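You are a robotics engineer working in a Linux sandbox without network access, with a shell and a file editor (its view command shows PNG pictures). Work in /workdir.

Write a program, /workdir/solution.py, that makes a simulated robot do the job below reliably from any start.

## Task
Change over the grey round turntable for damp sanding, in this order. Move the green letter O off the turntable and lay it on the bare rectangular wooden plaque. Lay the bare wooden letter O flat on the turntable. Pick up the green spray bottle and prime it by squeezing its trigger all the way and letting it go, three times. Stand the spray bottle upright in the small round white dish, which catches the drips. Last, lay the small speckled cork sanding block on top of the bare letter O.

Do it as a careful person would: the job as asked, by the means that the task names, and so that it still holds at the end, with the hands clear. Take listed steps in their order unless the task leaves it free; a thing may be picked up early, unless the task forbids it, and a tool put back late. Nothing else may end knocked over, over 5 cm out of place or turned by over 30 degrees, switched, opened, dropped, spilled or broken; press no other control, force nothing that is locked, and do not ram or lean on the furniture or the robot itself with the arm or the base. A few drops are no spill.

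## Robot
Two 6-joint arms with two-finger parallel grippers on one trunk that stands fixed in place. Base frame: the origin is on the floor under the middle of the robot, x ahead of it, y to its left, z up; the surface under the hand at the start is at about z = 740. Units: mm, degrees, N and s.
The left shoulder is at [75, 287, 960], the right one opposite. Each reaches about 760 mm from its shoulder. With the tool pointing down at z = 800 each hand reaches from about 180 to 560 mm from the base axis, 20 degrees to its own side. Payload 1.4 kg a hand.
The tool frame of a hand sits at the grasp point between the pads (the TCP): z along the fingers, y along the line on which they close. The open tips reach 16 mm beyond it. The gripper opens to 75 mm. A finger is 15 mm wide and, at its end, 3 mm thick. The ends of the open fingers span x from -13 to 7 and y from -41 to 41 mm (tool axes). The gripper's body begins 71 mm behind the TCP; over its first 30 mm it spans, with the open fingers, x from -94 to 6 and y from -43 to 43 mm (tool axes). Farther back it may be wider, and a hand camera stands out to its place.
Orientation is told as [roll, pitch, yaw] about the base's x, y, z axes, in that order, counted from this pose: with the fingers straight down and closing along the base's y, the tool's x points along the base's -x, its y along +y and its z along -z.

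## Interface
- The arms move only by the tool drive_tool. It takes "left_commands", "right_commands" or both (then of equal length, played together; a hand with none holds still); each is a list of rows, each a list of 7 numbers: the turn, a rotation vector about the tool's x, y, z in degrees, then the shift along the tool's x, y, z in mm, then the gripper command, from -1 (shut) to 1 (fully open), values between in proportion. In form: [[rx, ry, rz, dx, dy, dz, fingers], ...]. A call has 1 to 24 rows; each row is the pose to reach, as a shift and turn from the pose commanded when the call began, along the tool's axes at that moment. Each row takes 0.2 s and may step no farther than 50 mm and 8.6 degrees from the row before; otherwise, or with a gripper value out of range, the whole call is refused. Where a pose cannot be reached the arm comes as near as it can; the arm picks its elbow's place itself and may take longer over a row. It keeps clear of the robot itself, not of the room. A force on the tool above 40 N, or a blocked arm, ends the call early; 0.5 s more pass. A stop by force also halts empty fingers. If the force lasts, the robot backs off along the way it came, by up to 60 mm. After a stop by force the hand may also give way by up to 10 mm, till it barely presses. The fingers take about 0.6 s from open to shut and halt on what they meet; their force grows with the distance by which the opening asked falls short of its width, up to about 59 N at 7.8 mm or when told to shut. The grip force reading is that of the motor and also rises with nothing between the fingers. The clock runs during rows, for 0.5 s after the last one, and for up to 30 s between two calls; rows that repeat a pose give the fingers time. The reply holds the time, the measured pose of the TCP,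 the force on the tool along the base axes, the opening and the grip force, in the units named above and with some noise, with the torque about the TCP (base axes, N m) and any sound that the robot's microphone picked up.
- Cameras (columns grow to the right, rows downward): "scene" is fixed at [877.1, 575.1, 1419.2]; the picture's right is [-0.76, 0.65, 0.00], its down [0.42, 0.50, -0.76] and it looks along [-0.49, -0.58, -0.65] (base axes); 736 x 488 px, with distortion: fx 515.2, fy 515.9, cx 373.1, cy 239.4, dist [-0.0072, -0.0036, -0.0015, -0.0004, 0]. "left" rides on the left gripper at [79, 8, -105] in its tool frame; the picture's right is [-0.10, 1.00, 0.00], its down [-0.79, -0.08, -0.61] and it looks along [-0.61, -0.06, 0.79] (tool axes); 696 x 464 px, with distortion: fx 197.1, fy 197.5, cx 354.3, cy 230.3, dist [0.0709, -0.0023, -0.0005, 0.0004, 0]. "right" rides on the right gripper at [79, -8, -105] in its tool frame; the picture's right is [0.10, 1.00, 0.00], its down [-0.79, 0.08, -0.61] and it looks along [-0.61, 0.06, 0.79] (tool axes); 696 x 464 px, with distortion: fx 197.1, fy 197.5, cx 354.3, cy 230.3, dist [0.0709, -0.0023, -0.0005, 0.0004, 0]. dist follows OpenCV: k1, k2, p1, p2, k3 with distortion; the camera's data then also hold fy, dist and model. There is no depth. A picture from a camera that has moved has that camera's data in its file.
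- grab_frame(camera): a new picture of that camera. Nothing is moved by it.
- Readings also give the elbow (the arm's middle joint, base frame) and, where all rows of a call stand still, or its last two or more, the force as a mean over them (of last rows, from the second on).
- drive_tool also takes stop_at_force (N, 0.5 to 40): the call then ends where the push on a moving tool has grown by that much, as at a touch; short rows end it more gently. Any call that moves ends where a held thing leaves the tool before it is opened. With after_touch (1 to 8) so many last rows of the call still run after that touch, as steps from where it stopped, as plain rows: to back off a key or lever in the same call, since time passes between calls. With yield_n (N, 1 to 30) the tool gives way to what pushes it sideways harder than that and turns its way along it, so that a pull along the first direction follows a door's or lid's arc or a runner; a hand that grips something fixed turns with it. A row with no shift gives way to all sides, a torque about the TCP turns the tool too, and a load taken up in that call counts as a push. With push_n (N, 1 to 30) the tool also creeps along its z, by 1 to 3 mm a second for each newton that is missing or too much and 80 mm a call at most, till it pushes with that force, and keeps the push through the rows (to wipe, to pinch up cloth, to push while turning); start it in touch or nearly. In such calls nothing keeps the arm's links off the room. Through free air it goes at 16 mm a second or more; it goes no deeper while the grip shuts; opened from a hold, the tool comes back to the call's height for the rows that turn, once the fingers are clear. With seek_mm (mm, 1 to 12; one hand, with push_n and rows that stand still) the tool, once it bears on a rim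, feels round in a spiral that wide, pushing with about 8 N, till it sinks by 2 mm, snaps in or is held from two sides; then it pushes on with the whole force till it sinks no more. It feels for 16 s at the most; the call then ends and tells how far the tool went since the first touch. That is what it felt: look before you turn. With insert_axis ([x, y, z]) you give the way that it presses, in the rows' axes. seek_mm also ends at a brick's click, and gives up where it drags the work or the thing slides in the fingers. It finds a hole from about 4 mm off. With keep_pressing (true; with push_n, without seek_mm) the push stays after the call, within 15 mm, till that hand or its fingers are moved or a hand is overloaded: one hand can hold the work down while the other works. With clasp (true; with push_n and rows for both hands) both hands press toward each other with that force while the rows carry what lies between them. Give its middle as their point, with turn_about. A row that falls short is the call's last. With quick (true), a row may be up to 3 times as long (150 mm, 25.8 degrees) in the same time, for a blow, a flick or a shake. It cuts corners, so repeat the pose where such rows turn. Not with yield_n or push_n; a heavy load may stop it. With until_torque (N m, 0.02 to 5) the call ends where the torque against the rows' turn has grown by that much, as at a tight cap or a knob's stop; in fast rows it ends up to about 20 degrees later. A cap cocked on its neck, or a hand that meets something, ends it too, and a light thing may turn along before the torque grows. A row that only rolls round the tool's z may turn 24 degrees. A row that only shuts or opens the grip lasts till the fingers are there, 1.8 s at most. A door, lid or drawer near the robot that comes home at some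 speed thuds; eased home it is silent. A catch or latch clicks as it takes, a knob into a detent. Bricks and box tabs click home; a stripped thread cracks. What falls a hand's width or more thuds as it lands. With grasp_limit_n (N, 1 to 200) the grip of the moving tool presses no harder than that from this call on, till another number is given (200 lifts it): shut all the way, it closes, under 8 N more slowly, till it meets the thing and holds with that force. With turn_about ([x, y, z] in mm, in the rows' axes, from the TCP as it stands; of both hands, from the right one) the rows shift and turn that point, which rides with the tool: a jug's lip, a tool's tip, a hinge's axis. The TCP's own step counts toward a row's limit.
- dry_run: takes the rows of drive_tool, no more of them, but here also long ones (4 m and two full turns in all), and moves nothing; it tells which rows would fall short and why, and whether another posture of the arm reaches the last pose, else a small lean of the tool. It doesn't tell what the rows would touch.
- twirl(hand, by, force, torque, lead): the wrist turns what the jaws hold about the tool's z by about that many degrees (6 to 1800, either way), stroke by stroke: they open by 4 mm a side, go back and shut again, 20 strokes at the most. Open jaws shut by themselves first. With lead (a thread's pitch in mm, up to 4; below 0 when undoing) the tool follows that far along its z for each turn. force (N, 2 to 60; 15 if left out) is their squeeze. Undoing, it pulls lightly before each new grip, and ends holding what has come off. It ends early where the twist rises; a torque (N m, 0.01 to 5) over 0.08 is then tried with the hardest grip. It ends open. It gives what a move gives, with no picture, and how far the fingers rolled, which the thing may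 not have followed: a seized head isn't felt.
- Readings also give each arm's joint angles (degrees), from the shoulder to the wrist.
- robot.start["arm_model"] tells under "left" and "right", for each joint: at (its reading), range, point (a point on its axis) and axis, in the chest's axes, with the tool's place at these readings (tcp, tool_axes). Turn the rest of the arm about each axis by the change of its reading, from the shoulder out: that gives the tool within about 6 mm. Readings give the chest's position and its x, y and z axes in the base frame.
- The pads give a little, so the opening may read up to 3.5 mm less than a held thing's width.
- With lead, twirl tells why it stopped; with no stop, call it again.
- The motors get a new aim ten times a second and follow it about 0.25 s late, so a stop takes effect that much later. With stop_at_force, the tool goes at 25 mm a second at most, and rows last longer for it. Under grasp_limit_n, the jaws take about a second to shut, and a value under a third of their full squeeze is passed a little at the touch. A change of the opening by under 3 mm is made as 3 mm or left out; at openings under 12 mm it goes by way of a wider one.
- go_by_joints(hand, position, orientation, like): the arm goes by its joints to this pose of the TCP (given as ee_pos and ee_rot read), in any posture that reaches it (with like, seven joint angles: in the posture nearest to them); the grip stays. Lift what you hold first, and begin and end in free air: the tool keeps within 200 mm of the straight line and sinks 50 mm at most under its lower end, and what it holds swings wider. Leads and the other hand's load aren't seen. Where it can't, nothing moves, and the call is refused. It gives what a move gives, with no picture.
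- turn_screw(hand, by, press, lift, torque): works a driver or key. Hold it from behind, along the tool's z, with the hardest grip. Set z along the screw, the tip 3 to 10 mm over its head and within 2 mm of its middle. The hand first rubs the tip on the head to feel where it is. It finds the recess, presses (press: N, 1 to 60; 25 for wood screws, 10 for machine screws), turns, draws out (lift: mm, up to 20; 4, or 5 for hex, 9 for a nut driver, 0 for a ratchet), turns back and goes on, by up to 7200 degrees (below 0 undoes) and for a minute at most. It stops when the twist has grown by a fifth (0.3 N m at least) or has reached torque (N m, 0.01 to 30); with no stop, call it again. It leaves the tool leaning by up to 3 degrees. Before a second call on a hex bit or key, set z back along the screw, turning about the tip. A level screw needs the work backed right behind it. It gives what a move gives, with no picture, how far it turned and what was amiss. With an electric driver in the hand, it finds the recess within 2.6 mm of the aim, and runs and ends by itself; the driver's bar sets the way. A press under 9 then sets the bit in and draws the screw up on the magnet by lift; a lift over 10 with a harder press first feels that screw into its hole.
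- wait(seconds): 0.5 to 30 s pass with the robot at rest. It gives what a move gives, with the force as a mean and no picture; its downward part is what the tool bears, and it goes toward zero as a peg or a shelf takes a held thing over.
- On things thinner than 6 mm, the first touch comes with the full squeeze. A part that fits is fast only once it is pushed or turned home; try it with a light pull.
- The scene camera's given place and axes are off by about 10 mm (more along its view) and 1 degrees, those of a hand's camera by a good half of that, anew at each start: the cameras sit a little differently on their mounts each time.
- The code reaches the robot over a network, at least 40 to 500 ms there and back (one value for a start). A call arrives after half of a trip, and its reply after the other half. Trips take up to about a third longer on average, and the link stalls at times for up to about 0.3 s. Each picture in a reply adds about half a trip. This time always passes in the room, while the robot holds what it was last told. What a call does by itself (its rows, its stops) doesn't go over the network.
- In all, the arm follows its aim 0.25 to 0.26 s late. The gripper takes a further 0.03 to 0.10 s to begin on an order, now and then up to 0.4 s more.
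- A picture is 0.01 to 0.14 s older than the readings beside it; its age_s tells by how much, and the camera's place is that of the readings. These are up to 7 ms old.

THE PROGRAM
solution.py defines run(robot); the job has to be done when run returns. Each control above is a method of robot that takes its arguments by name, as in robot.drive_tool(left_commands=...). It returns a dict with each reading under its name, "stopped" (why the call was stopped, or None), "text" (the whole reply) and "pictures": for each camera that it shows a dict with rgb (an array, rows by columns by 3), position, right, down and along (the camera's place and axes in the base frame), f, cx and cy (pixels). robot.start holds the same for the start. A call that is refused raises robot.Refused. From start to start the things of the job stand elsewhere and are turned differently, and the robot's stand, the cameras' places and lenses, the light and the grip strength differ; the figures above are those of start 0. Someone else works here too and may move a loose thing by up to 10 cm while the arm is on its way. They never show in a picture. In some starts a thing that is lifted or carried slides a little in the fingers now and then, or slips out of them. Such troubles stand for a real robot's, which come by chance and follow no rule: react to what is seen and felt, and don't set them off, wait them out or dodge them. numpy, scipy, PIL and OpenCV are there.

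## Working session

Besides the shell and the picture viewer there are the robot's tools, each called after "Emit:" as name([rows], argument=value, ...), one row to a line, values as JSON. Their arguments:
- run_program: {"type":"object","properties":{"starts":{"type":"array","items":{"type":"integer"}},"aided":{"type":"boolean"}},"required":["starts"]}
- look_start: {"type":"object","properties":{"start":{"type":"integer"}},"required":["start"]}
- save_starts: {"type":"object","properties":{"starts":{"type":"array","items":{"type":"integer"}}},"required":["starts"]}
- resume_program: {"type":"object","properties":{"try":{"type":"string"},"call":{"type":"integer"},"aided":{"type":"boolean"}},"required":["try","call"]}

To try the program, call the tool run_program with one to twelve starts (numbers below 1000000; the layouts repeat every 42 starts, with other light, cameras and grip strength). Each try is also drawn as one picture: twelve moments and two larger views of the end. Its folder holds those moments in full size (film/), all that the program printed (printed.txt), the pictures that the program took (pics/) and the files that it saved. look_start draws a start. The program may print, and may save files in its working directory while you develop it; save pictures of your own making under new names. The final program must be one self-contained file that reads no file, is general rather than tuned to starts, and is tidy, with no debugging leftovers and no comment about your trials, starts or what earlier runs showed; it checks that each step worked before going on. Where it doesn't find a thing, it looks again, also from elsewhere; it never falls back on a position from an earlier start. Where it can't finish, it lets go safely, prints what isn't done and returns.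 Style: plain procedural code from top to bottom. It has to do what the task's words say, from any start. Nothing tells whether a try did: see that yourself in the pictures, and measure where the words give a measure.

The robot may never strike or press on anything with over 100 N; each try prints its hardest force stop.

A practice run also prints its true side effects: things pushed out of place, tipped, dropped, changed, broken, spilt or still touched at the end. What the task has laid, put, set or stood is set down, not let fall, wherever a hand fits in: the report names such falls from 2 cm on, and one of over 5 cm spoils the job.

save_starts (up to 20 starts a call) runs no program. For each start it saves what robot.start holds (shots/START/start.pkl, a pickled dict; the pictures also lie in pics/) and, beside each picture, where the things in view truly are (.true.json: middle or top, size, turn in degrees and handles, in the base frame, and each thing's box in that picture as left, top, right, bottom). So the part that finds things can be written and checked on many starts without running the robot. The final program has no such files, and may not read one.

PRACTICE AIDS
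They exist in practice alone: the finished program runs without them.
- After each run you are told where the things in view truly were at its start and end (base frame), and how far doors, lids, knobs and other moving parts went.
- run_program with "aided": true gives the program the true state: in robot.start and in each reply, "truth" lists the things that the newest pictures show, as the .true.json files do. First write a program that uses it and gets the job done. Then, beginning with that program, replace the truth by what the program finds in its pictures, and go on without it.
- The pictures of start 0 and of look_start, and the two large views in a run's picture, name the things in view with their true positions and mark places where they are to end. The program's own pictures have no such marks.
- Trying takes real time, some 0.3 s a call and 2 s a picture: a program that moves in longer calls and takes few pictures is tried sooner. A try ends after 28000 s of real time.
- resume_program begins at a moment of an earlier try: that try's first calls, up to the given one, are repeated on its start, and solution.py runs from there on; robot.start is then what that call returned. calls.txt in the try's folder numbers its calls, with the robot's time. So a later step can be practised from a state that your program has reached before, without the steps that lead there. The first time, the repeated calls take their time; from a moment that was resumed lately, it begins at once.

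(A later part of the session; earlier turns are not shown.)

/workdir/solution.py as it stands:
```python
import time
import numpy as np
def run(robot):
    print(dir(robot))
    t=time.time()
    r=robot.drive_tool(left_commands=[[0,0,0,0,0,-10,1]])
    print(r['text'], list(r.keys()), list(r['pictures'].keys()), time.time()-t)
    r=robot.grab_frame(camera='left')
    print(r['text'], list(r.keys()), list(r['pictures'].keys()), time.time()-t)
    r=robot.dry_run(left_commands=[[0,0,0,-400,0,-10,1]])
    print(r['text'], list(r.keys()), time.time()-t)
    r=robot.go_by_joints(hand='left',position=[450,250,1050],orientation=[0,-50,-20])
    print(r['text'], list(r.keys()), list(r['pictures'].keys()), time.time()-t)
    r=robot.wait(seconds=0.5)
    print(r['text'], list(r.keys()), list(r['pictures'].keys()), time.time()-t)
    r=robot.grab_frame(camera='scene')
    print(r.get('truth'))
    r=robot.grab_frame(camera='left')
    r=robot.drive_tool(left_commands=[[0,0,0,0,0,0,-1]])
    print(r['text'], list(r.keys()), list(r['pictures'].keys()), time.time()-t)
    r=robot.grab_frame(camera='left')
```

```bash
mkdir -p /workdir/dev && cd /workdir && cat > dev/kin0.py <<'EOF'
import pickle
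import numpy as np
from scipy.spatial.transform import Rotation

DOWN = np.diag([-1.0, 1.0, -1.0])
SIDE = {"left": 1.0, "right": -1.0}
LOW = np.array([-148.0, -88, 2, -88, 2, -118]); HIGH = np.array([173.0, 118, 175, 88, 178, 118])
FORE = np.hypot(60, 245); BEND = np.arctan2(60, 245)

def pose(R, p):
    T = np.eye(4); T[:3, :3] = R; T[:3, 3] = p
    return T

def read_pose(r, hand):
    return pose(Rotation.from_euler("xyz", r[hand + "_ee_rot"], degrees=True).as_matrix() @ DOWN, r[hand + "_ee_pos"])

def read_q(r, hand):
    return np.delete(np.array(r[hand + "_joint angles"], float), 2)

def fk(hand, q):
    q = np.radians(np.atleast_2d(q)); s = SIDE[hand]
    a = -s * q[:, 0]; o = np.zeros(len(q))
    r = np.stack([np.cos(a), np.sin(a), o], 1); t = np.stack([-np.sin(a), np.cos(a), o], 1); k = np.array([0, 0, 1.0])
    d = lambda p: np.sin(p)[:, None] * r + np.cos(p)[:, None] * k
    sh = np.array([60, 300 * s, 960]) + 20 * r
    el = sh + 264 * d(q[:, 1]); wp = el + FORE * d(q[:, 1] + q[:, 2] - BEND)
    p = q[:, 1] + q[:, 2] + q[:, 3]; u = d(p); n = d(p + np.pi / 2)
    w = wp + 74 * u
    z = -s * np.cos(q[:, 4])[:, None] * t + np.sin(q[:, 4])[:, None] * u
    x = np.cos(q[:, 5])[:, None] * n - np.sin(q[:, 5])[:, None] * np.cross(z, n)
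    T = np.tile(np.eye(4), (len(q), 1, 1))
    T[:, :3, 0] = x; T[:, :3, 1] = np.cross(z, x); T[:, :3, 2] = z; T[:, :3, 3] = w + 166.3 * z + 44 * x
    return T, np.stack([sh, el, wp, w], 1)

def ik(hand, T):
    T = np.asarray(T).reshape(-1, 4, 4); s = SIDE[hand]
    x, z = T[:, :3, 0], T[:, :3, 2]
    w = T[:, :3, 3] - 166.3 * z - 44 * x - np.array([60, 300 * s, 960])
    a = np.arctan2(w[:, 1], w[:, 0]); o = np.zeros(len(a))
    r = np.stack([np.cos(a), np.sin(a), o], 1); t = np.stack([-np.sin(a), np.cos(a), o], 1); k = np.array([0, 0, 1.0])
    q5 = np.arccos(np.clip(-s * (z * t).sum(1), -1, 1))
    p = np.arctan2((z * r).sum(1), z[:, 2]); p = np.where(p < -np.pi / 2, p + 2 * np.pi, p)
    n = np.cos(p)[:, None] * r - np.sin(p)[:, None] * k
    q6 = np.arctan2(-(x * np.cross(z, n)).sum(1), (x * n).sum(1))
    h = np.hypot(w[:, 0], w[:, 1]) - 20 - 74 * np.sin(p); v = w[:, 2] - 74 * np.cos(p)
    L = np.hypot(h, v)
    e = np.arccos(np.clip((L ** 2 - 264 ** 2 - FORE ** 2) / (2 * 264 * FORE), -1, 1))
    q2 = np.arctan2(h, v) - np.arctan2(FORE * np.sin(e), 264 + FORE * np.cos(e)); q3 = e + BEND
    q = np.degrees(np.stack([-s * a, q2, q3, p - q2 - q3, q5, q6], 1))
    margin = np.minimum(np.minimum(q - LOW, HIGH - q).min(1), 264 + FORE - L)
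    return q, margin

def tool(p, az, tilt, roll=0):
    R = Rotation.from_euler("ZY", [az, -tilt], degrees=True).as_matrix() @ DOWN @ Rotation.from_euler("z", roll, degrees=True).as_matrix()
    return pose(R, p)

def go(robot, hand, T):
    e = Rotation.from_matrix(T[:3, :3] @ DOWN).as_euler("xyz", degrees=True)
    q = ik(hand, T)[0][0]
    return robot.go_by_joints(hand=hand, position=[float(v) for v in T[:3, 3]], orientation=[float(v) for v in e], like=[float(v) for v in np.insert(q, 2, 0)])
EOF
cat > /tmp/t.py <<'EOF'
import sys; sys.path.insert(0,'dev')
from kin0 import *
np.set_printoptions(precision=2,suppress=True,linewidth=200)
for i in (0,12,21):
  s=pickle.load(open(f'shots/{i}/start.pkl','rb'))
  for h in SIDE:
    T=read_pose(s,h); q=read_q(s,h)
    print(q, ik(h,T), np.abs(fk(h,q)[0][0]-T).max())
# scene-facing gripper views
C=np.array([877.1,575.1,1419.2])
for p in ([560,300,1130],[500,250,1120]):
  v=np.array(p)-C; v/=np.linalg.norm(v)
  for name,ax in (('y',1),('x',0),('z',2)):
    best=[]
    for sg in (1,-1):
      for a in range(0,360,10):
        e=np.cross(v,[0,0,1]); e/=np.linalg.norm(e); e=Rotation.from_rotvec(v*np.radians(a)).apply(e)
        R=np.zeros((3,3)); R[:,ax]=sg*v; R[:,(ax+1)%3]=e; R[:,(ax+2)%3]=np.cross(sg*v,e)
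        q,m=ik('left',pose(R,p)); best.append((m[0],sg,a,q[0]))
    best.sort(key=lambda b:-b[0]); print(p,name,best[0])
EOF
python3 /tmp/t.py
```

```text
[41.2 11.6 88.7 79.8 89.8 41. ] (array([[41.22, 11.63, 88.7 , 79.89, 89.8 , 41.01]]), array([8.11])) 0.3355468847043994
[-37.    4.5  97.5  77.8  90.2 -36.8] (array([[-37.01,   4.47,  97.48,  77.79,  90.18,  36.81]]), array([10.21])) 42.15212530404068
[ -0.2 -51.3 163.5  27.6  89.6 -16.2] (array([[ -0.13, -51.28, 163.6 ,  27.58,  89.71, -16.13]]), array([11.4])) 0.6702831133077325
[  0.2 -51.3 163.3  27.9  89.8 -16.4] (array([[  0.24, -51.21, 163.32,  27.81,  89.81,  16.4 ]]), array([11.68])) 24.752869842499706
[  1.8  -5.1 106.9  78.1  89.6   1.8] (array([[  1.83,  -5.09, 106.91,  78.06,  89.6 ,   1.83]]), array([9.94])) 0.1226625429443402
[-0.2 26.8 93.4 60.4 90.1 -0.3] (array([[-0.14, 26.79, 93.41, 60.41, 90.1 ,  0.24]]), array([27.59])) 0.07269698541188063
[560, 300, 1130] y (np.float64(53.68790118841281), -1, 150, array([ -7.29,   8.46,  84.88,  26.56,  55.69, -56.46]))
[560, 300, 1130] x (np.float64(47.65625495436132), 1, 60, array([-14.35,  17.89,  73.93,  30.88,  49.66,  28.93]))
[560, 300, 1130] z (np.float64(-18.619452018483244), -1, 30, array([  17.09,   41.22,  102.94, -106.62,  134.32, -102.27]))
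[500, 250, 1120] y (np.float64(58.54573193868386), -1, 150, array([ -0.3 ,  -4.54,  99.82,  24.2 ,  60.55, -50.29]))
[500, 250, 1120] x (np.float64(51.004976067890354), 1, 50, array([-5.84,  4.6 , 86.21, 37.  , 63.99, 33.09]))
[500, 250, 1120] z (np.float64(-29.765654952716673), -1, 50, array([  27.53,   33.37,  116.01, -117.77,  142.78,  -92.3 ]))
```

```bash
cd /workdir && sed -i 's/x = np.cos(q\[:, 5\])\[:, None\] \* n - np.sin/x = np.cos(q[:, 5])[:, None] * n - s * np.sin/; s/q6 = np.arctan2(-(x/q6 = np.arctan2(-s * (x/' dev/kin0.py && cat > /tmp/t.py <<'EOF'
import sys; sys.path.insert(0,'dev')
from kin0 import *
np.set_printoptions(precision=1,suppress=True,linewidth=200)
# camera-look poses
CAM={'left':(np.array([79,8,-105.]),np.array([-0.6076,-0.062,0.792])),'right':(np.array([79,-8,-105.]),np.array([-0.6076,0.062,0.792]))}
for h,p,az,t,r in [('right',[430,-60,930],60,30,0),('right',[440,-40,900],55,45,0),('right',[330,-210,880],20,0,0),('right',[330,-210,850],20,-20,0),('right',[540,-170,930],15,15,0),('right',[600,-60,900],25,35,0),
  ('left',[520,280,880],0,15,0),('left',[540,280,820],0,25,0),('left',[490,200,950],-70,25,0),('left',[380,150,980],-30,25,0),('left',[310,0,870],-45,0,0),('left',[560,200,900],-100,45,0),('left',[500,210,860],-90,50,0)]:
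    print(h,p,ik(h,tool(p,az,t,r)))
EOF
python3 /tmp/t.py
```

```text
right [430, -60, 930] (array([[ 30. ,  22.2,  91.2,  40. ,  75.5, -26.5]]), array([48.]))
right [440, -40, 900] (array([[ 29.8,  18.3, 110.6,   9. ,  72.5, -18.4]]), array([64.4]))
right [330, -210, 880] (array([[ 18.6,  16.3, 109.1,  54.6,  90. ,  -1.4]]), array([33.4]))
right [330, -210, 850] (array([[18.8, 37.5, 91.9, 70.7, 90.4, -1.1]]), array([17.3]))
right [540, -170, 930] (array([[15.2, 53.3, 37.8, 74. , 90. ,  0.1]]), array([11.3]))
right [600, -60, 900] (array([[23.8, 55.4, 45.7, 44. , 89.3, -0.9]]), array([19.9]))
left [520, 280, 880] (array([[ 2.5, 40.5, 71.8, 52.7, 90.6,  2.4]]), array([35.3]))
left [540, 280, 820] (array([[ 2.5, 40. , 88.5, 26.5, 91.1,  2.3]]), array([61.5]))
left [490, 200, 950] (array([[  9.7,  31.2,  71.3,  64.5,  68.5, -57.9]]), array([23.5]))
left [380, 150, 980] (array([[ 24.7,   4.3, 101. ,  49.8,  87.7,  -4.8]]), array([38.2]))
left [310, 0, 870] (array([[49.7, 39.5, 76.5, 64. , 90. ,  4.7]]), array([24.]))
left [560, 200, 900] (array([[   1.6,   72.2,   13.8,  102.3,   45.6, -101.7]]), array([-14.9]))
left [500, 210, 860] (array([[ -1.2,  43.5,  78. ,  59.9,  40. , -91.8]]), array([26.2]))
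```

```bash
cd /workdir && cat > dev/explore1.py <<'EOF'

LOG = []
def snap(robot, r, cams, tag):
    for c in cams:
        g = robot.grab_frame(camera=c)
        LOG.append(dict(tag=tag, cam=c, pic=g['pictures'][c], read={k: v for k, v in r.items() if k not in ('pictures', 'text')}))

def visit(robot, hand, T, cams, tag):
    try:
        go(robot, hand, T)
    except robot.Refused as e:
        print(tag, 'refused', e); return
    r = robot.wait(seconds=0.5)
    print(tag, hand, np.round(T[:3, 3]), r[hand + '_ee_pos'], r[hand + '_ee_rot'], r[hand + '_contact_force'], r['stopped'])
    snap(robot, r, cams, tag)

def run(robot):
    visit(robot, 'left', tool([400, 250, 1120], 0, 45), [], 'up')
    visit(robot, 'left', fk('left', [-7.29, 8.46, 84.88, 26.56, 55.69, -56.46])[0][0], ['scene', 'left'], 'gy')
    visit(robot, 'left', fk('left', [-14.35, 17.89, 73.93, 30.88, 49.66, 28.93])[0][0], ['scene', 'left'], 'gx')
    for i, (p, az, t) in enumerate([([520, 300, 1000], 0, 25), ([520, 280, 880], 0, 15), ([540, 280, 820], 0, 25), ([500, 230, 880], -85, 45), ([490, 200, 950], -70, 25), ([380, 150, 980], -30, 25), ([310, 0, 970], -45, 0), ([310, 0, 860], -45, 0), ([310, 0, 980], -45, 0), ([300, 350, 1000], 0, 10)]):
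        visit(robot, 'left', tool(p, az, t), ['left'] if i not in (0, 8, 9) else [], f'L{i}')
    for i, (p, az, t) in enumerate([([330, -210, 920], 20, 0), ([330, -210, 850], 20, -20), ([400, -100, 930], 45, 20), ([430, -60, 930], 60, 30), ([450, -30, 900], 55, 45), ([430, -100, 950], 40, 30), ([540, -170, 930], 15, 15), ([590, -170, 880], 15, 25), ([620, -80, 900], 22, 35), ([660, -60, 850], 22, 42)]):
        visit(robot, 'right', tool(p, az, t), ['right'] + (['scene'] if i == 9 else []), f'R{i}')
    pickle.dump(LOG, open('log.pkl', 'wb'))
EOF
cat dev/kin0.py dev/explore1.py > solution.py
```

```text
(no output)
```

Emit:
run_program(starts=[0])

```text
start 0: the program ran to its end; ended at 53 s after 68 calls; force stops 0; side effects: none; picture: runs/005_start0/film.png
truly, at the start (base frame, mm): ring letter middle [608.0, -172.0, 813.0], turned 1.0 degrees; bare plaque middle [688.0, -22.0, 749.0], turned -38.0 degrees; bare oh letter middle [337.0, -218.0, 755.0], turned 6.0 degrees; banding wheel top top [601.0, -163.0, 798.0], turned -135.0 degrees; water mister middle [524.0, 80.0, 852.0], turned 149.0 degrees; small spray bottle trigger middle [550.0, 64.0, 920.0], turned to -0.0 degrees (shut 0.0, open 20.0); mixing dish middle [591.0, 282.0, 754.0], turned -137.0 degrees; sanding block middle [311.0, -3.0, 755.0], turned 140.0 degrees; jar lid middle [319.0, -624.0, 819.0], turned 160.0 degrees; stencilled tee letter middle [222.0, -365.0, 755.0], turned -135.0 degrees; mosaic letter middle [135.0, -457.0, 755.0], turned -135.0 degrees; sage paint jar middle [319.0, -624.0, 782.0], turned 160.0 degrees; tub lid middle [81.0, -632.0, 789.0], turned 171.0 degrees; grey paintbrush middle [457.0, -532.0, 746.0], turned -57.0 degrees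; filler tub middle [81.0, -632.0, 765.0], turned 171.0 degrees; crumpled glove middle [423.0, -648.0, 746.0]
truly, at the end (base frame, mm): ring letter middle [608.0, -172.0, 813.0], turned 1.0 degrees; bare plaque middle [688.0, -22.0, 749.0], turned -38.0 degrees; bare oh letter middle [337.0, -218.0, 755.0], turned 6.0 degrees; water mister middle [524.0, 80.0, 852.0], turned 149.0 degrees; small spray bottle trigger middle [550.0, 64.0, 920.0], turned to -0.0 degrees (shut 0.0, open 20.0); mixing dish middle [591.0, 282.0, 754.0], turned -137.0 degrees; sanding block middle [311.0, -3.0, 755.0], turned 140.0 degrees; banding wheel head middle [601.0, -163.0, 792.0], turned to 0.0 degrees (shut 0.0, open 360.0); banding wheel middle [601.0, -163.0, 762.0], turned -135.0 degrees; bare aitch letter middle [795.0, 103.0, 755.0], turned -138.0 degrees; plain mint letter middle [760.0, -307.0, 755.0], turned -55.0 degrees; clay daisy middle [854.0, -232.0, 747.0], turned -85.0 degrees; clay daisy middle [886.0, -200.0, 747.0], turned -110.0 degrees; clay daisy middle [918.0, -168.0, 747.0], turned -135.0 degrees; daisy tray middle [902.0, -215.0, 747.0], turned -135.0 degrees; clay daisy middle [885.0, -263.0, 746.0], turned -10.0 degrees
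truly, parts that move: small spray bottle trigger turns from 0 (shut) to 20 (open) degrees: -0 at the start, -0 to -0 on the way, -0 at the end; banding wheel head turns from 0 (shut) to 360 (open) degrees: 0 at the start, 0 to 0 on the way, 0 at the end
up left [ 400.  250. 1120.] [400.6, 249.5, 1117.5] [-0.2, -45.0, 0.3] [-0.6, -0.3, -3.2] None
gy left [ 560.  300. 1130.] [557.1, 300.4, 1128.8] [53.2, -45.5, -92.6] [-2.0, -0.9, -1.7] None
gx left [ 560.  300. 1130.] [558.2, 298.5, 1130.3] [-59.8, -35.0, 40.8] [-4.1, -2.0, -2.3] None
L0 left [ 520.  300. 1000.] [521.3, 299.3, 1004.4] [-0.5, -25.7, 0.3] [4.6, 0.6, 3.7] None
L1 left [520. 280. 880.] [517.9, 281.0, 879.1] [-0.1, -14.6, 0.0] [-0.4, 0.0, 0.5] None
L2 left [540. 280. 820.] [543.7, 280.8, 827.8] [-0.2, -26.0, 0.1] [0.5, 1.4, 1.5] None
L3 left [500. 230. 880.] [496.7, 229.6, 871.3] [-1.6, -44.7, -83.8] [1.1, -0.1, -1.5] None
L4 left [490. 200. 950.] [491.6, 198.8, 946.6] [-0.1, -25.3, -70.6] [1.2, 0.3, -0.2] None
L5 left [380. 150. 980.] [378.4, 150.6, 972.1] [-0.4, -24.1, -29.9] [-1.8, 1.0, -3.4] None
L6 left [310.   0. 970.] [309.8, -0.1, 978.2] [-0.5, -1.0, -45.3] [0.8, -0.6, 3.5] None
L7 left [310.   0. 860.] [311.5, -3.7, 864.4] [-0.5, -1.1, -45.1] [0.8, -0.4, 2.4] None
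L8 left [310.   0. 980.] [309.3, 0.3, 972.6] [-0.3, 0.5, -45.2] [3.1, -3.9, 0.5] None
L9 left [ 300.  350. 1000.] [299.4, 349.8, 994.6] [0.1, -9.3, 0.1] [-0.1, -1.3, -4.2] None
R0 right [ 330. -210.  920.] [332.4, -210.0, 923.5] [0.1, -1.0, 20.3] [0.1, -0.7, 2.0] None
R1 right [ 330. -210.  850.] [330.7, -210.3, 851.9] [0.3, 19.5, 20.1] [-3.0, -2.1, 1.1] None
R2 right [ 400. -100.  930.] [404.0, -98.1, 934.2] [-0.5, -21.2, 44.9] [0.0, 0.1, 0.8] None
R3 right [430. -60. 930.] [427.4, -63.0, 930.6] [0.1, -29.6, 59.2] [-3.4, -1.5, -1.3] None
R4 right [450. -30. 900.] [451.8, -32.1, 897.8] [-0.6, -44.4, 55.2] [3.9, 0.1, 0.0] None
R5 right [ 430. -100.  950.] [428.6, -99.1, 943.9] [0.3, -29.4, 40.5] [-1.2, -0.2, -2.6] None
R6 right [ 540. -170.  930.] [539.5, -169.4, 934.1] [0.3, -15.5, 15.2] [-3.9, -1.5, -1.1] None
R7 right [ 590. -170.  880.] [590.1, -168.3, 884.0] [0.1, -25.4, 14.8] [0.7, 1.5, 1.1] None
R8 right [620. -80. 900.] [619.9, -79.6, 905.5] [0.0, -35.3, 22.3] [-7.3, -3.0, -1.3] None
R9 right [660. -60. 850.] [659.7, -61.6, 855.9] [0.0, -42.3, 22.1] [-5.5, -2.6, 0.2] None
```

```bash
cd /workdir && cat > dev/mont.py <<'EOF'
import cv2, numpy as np
def montage(ims, cols=2, out='/tmp/a.png', size=(696,464), gamma=1.0, labels=None):
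    ims=[cv2.resize(np.ascontiguousarray(i),size,interpolation=cv2.INTER_CUBIC if i.shape[1]<size[0] else cv2.INTER_AREA) for i in ims]
    if gamma!=1: ims=[(255*(i/255.)**gamma).astype('uint8') for i in ims]
    if labels:
        for i,l in zip(ims,labels): cv2.putText(i,str(l),(5,18),0,0.55,(255,255,0),2)
    while len(ims)%cols: ims.append(ims[0]*0)
    m=np.vstack([np.hstack(ims[k:k+cols]) for k in range(0,len(ims),cols)])
    cv2.imwrite(out,m[...,::-1])
EOF
python3 -c "
import sys; sys.path.insert(0,'dev')
from mont import *
import pickle
L=pickle.load(open('runs/005_start0/log.pkl','rb'))
print([(l['tag'],l['cam']) for l in L])
S=[l['pic']['rgb'] for l in L if l['cam']=='scene']
montage([S[0][0:330,330:736],S[1][0:330,330:736]],out='/tmp/g.png',size=(812,660),gamma=0.6)
H=[l for l in L if l['tag'][0] in 'LR' and l['cam']!='scene']
montage([l['pic']['rgb'][::-1,::-1][130:] for l in H[:8]],out='/tmp/a.png',labels=[l['tag'] for l in H[:8]],size=(696,334))
montage([l['pic']['rgb'][::-1,::-1][130:] for l in H[8:]],out='/tmp/b.png',labels=[l['tag'] for l in H[8:]],size=(696,334))
"
```

```text
[('gy', 'scene'), ('gy', 'left'), ('gx', 'scene'), ('gx', 'left'), ('L1', 'left'), ('L2', 'left'), ('L3', 'left'), ('L4', 'left'), ('L5', 'left'), ('L6', 'left'), ('L7', 'left'), ('R0', 'right'), ('R1', 'right'), ('R2', 'right'), ('R3', 'right'), ('R4', 'right'), ('R5', 'right'), ('R6', 'right'), ('R7', 'right'), ('R8', 'right'), ('R9', 'right'), ('R9', 'scene')]
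```

View /tmp/g.png

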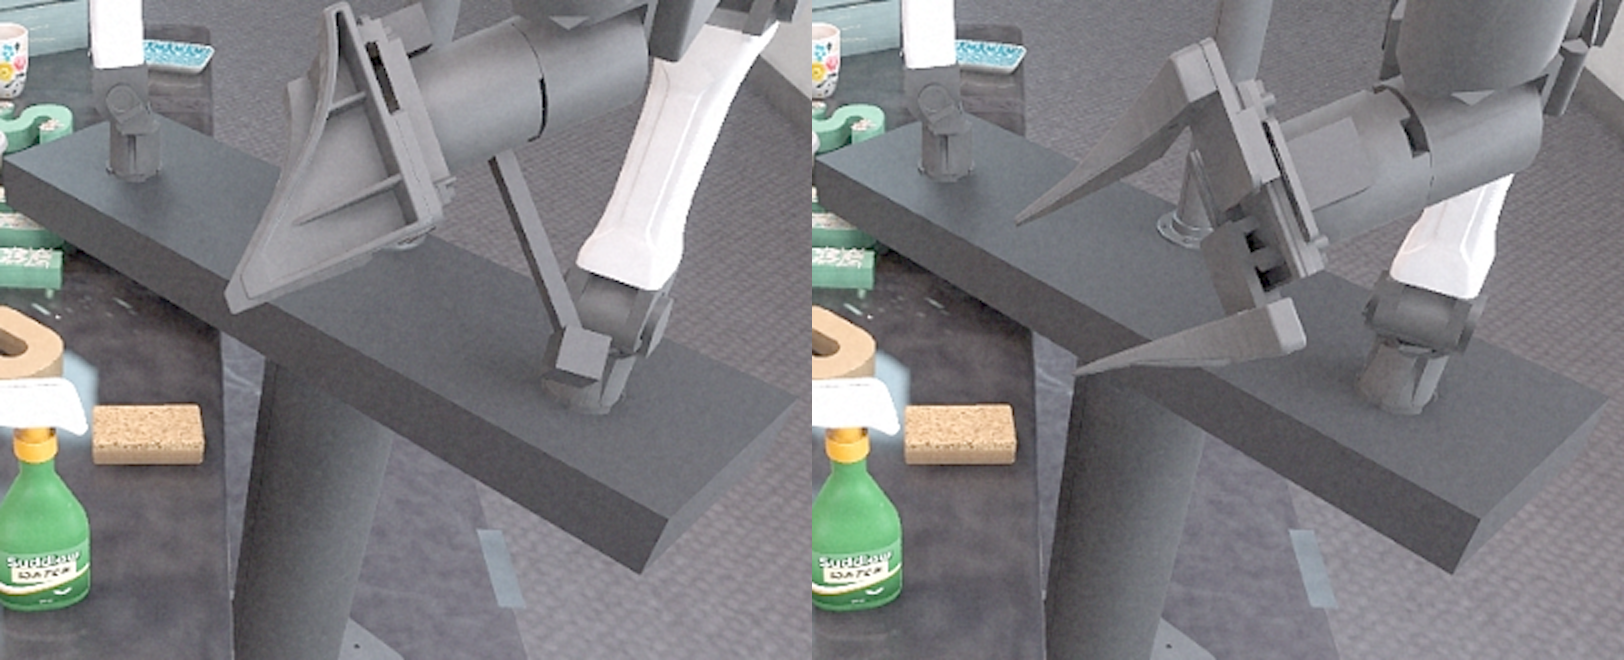

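View /tmp/a.png

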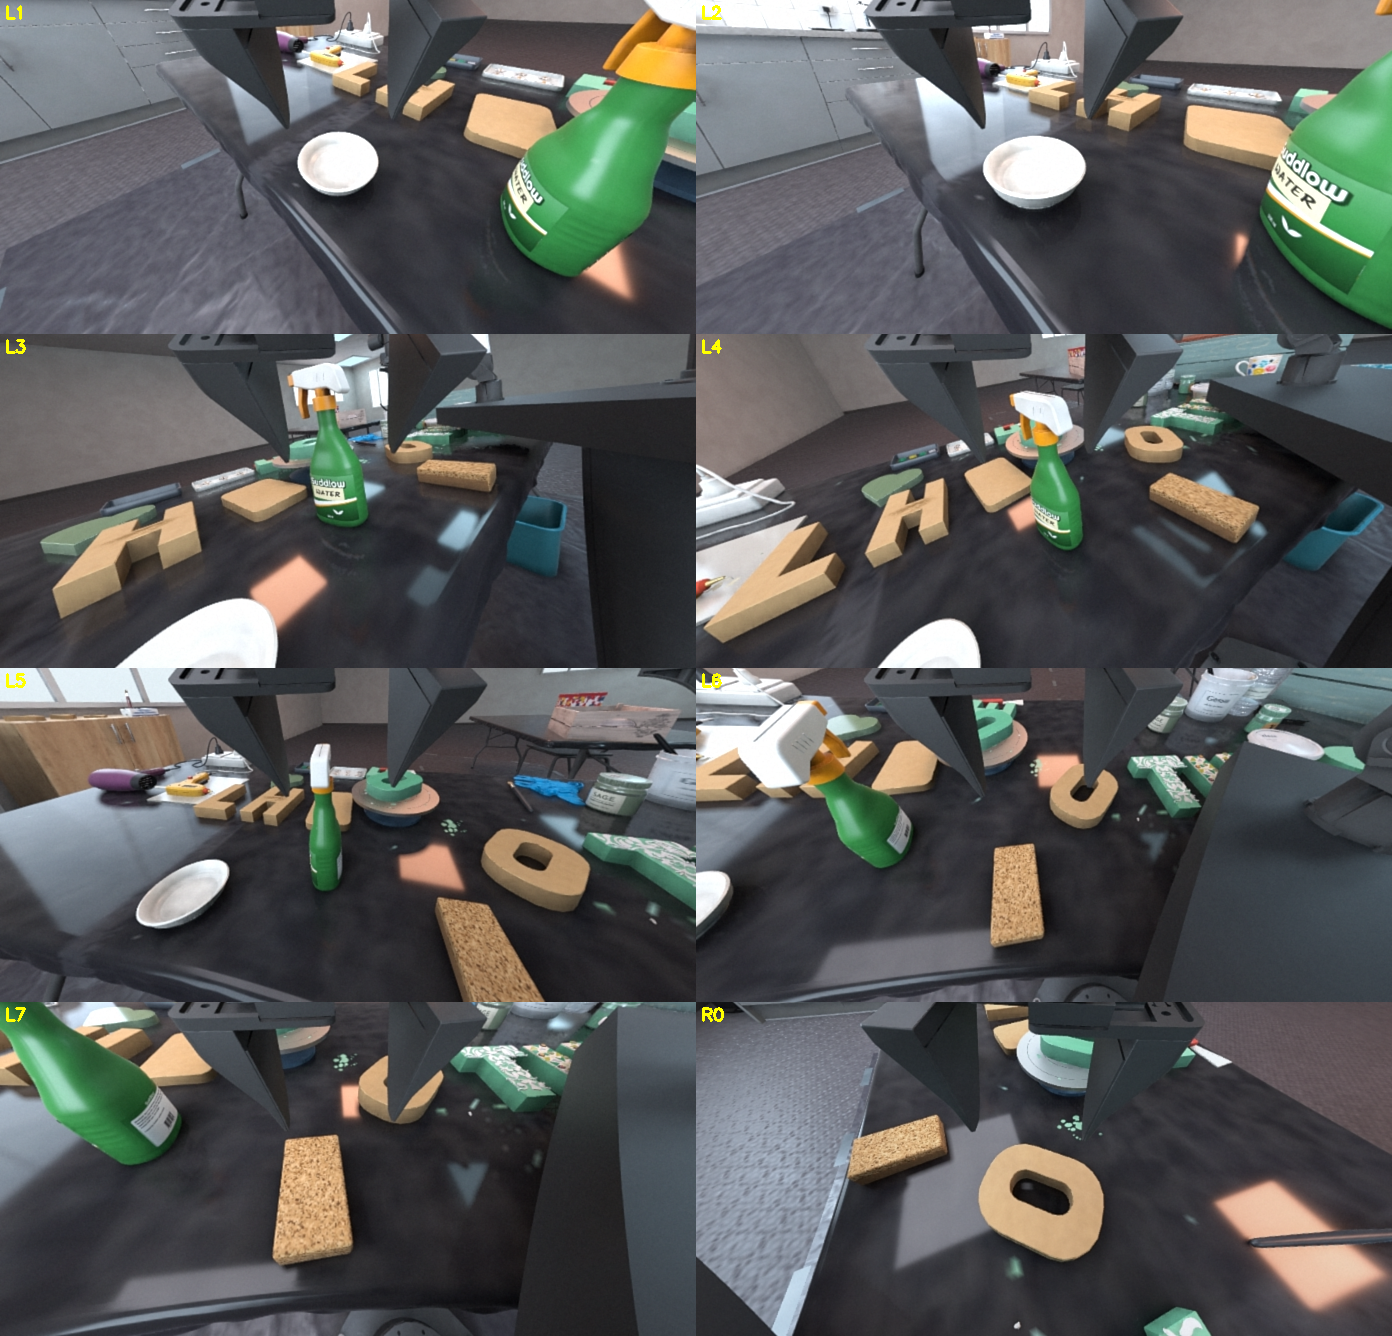

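View /tmp/b.png

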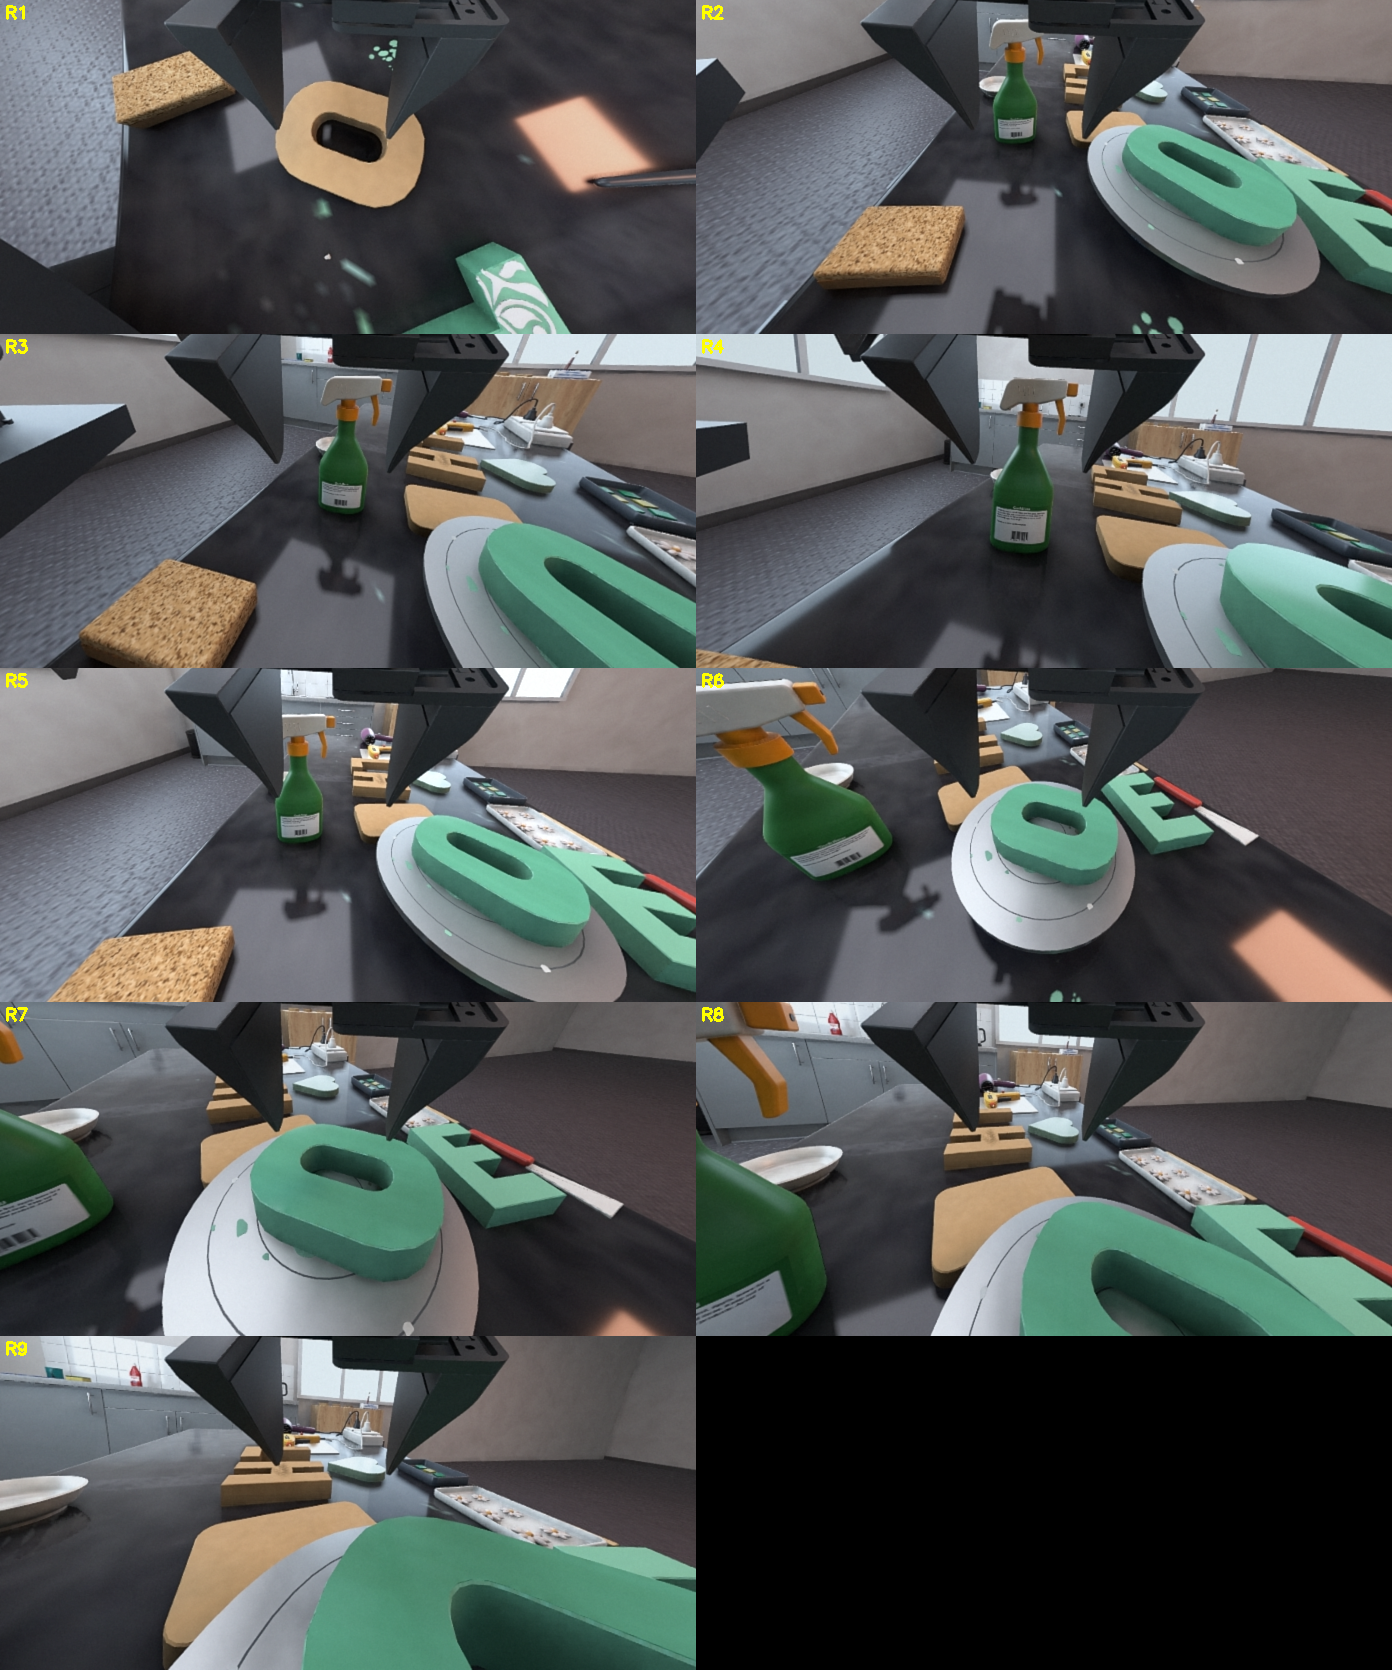

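```bash
cd /workdir && cat > dev/cam0.py <<'EOF'
import numpy as np, cv2
from kin0 import *
def cam_pose(pic):
    R=np.array([pic['right'],pic['down'],pic['along']],float).T
    U,_,V=np.linalg.svd(R)
    return pose(U@V,pic['position'])
def project(pic,P):
    x=P[...,0]/P[...,2]; y=P[...,1]/P[...,2]; k1,k2,p1,p2,k3=pic['dist']
    r=x*x+y*y; g=1+r*(k1+r*(k2+r*k3))
    return np.stack([pic['f']*(x*g+2*p1*x*y+p2*(r+2*x*x))+pic['cx'],pic['fy']*(y*g+p1*(r+2*y*y)+2*p2*x*y)+pic['cy']],-1)
def apply(T,P): return P@T[:3,:3].T+T[:3,3]
inv=np.linalg.inv
def rect(pic,C,T,half,res):
    g=np.arange(-half,half,res); X,Y=np.meshgrid(g,-g)
    P=apply(inv(C)@T,np.stack([X,Y,0*X],-1)); uv=project(pic,P).astype('float32')
    im=cv2.remap(pic['rgb'],uv[...,0],uv[...,1],cv2.INTER_CUBIC)
    return im
def grid(im,half,res,step=10):
    im=im.copy(); o=im.copy()
    for v in range(-int(half//step)*step,int(half)+1,step):
        k=int(round((v+half)/res)); c=(255,0,0) if v==0 else ((255,255,0) if v%50==0 else (0,120,255))
        cv2.line(o,(k,0),(k,9999),c,1); cv2.line(o,(0,k),(9999,k),c,1)
    return cv2.addWeighted(im,0.65,o,0.35,0)
def flat(x,y,z,yaw): return pose(Rotation.from_euler('z',yaw,degrees=True).as_matrix(),[x,y,z])
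EOF
cat > /tmp/t.py <<'EOF'
import sys; sys.path.insert(0,'dev')
from cam0 import *; from mont import *
L={l['tag']+l['cam'][0]:l for l in pickle.load(open('runs/005_start0/log.pkl','rb'))}
ims=[]
for k,T in [('R1r',flat(337,-218,771,6)),('R0r',flat(337,-218,771,6)),('R7r',flat(608,-172,829,1)),('L7l',flat(311,-3,770,140)),('L1l',flat(591,282,768,0)),('L3l',flat(688,-22,758,-38))]:
    p=L[k]['pic']; ims.append(grid(rect(p,cam_pose(p),T,120,0.5),120,0.5))
montage(ims,3,size=(480,480))
EOF
python3 /tmp/t.py
```

```text
(no output)
```

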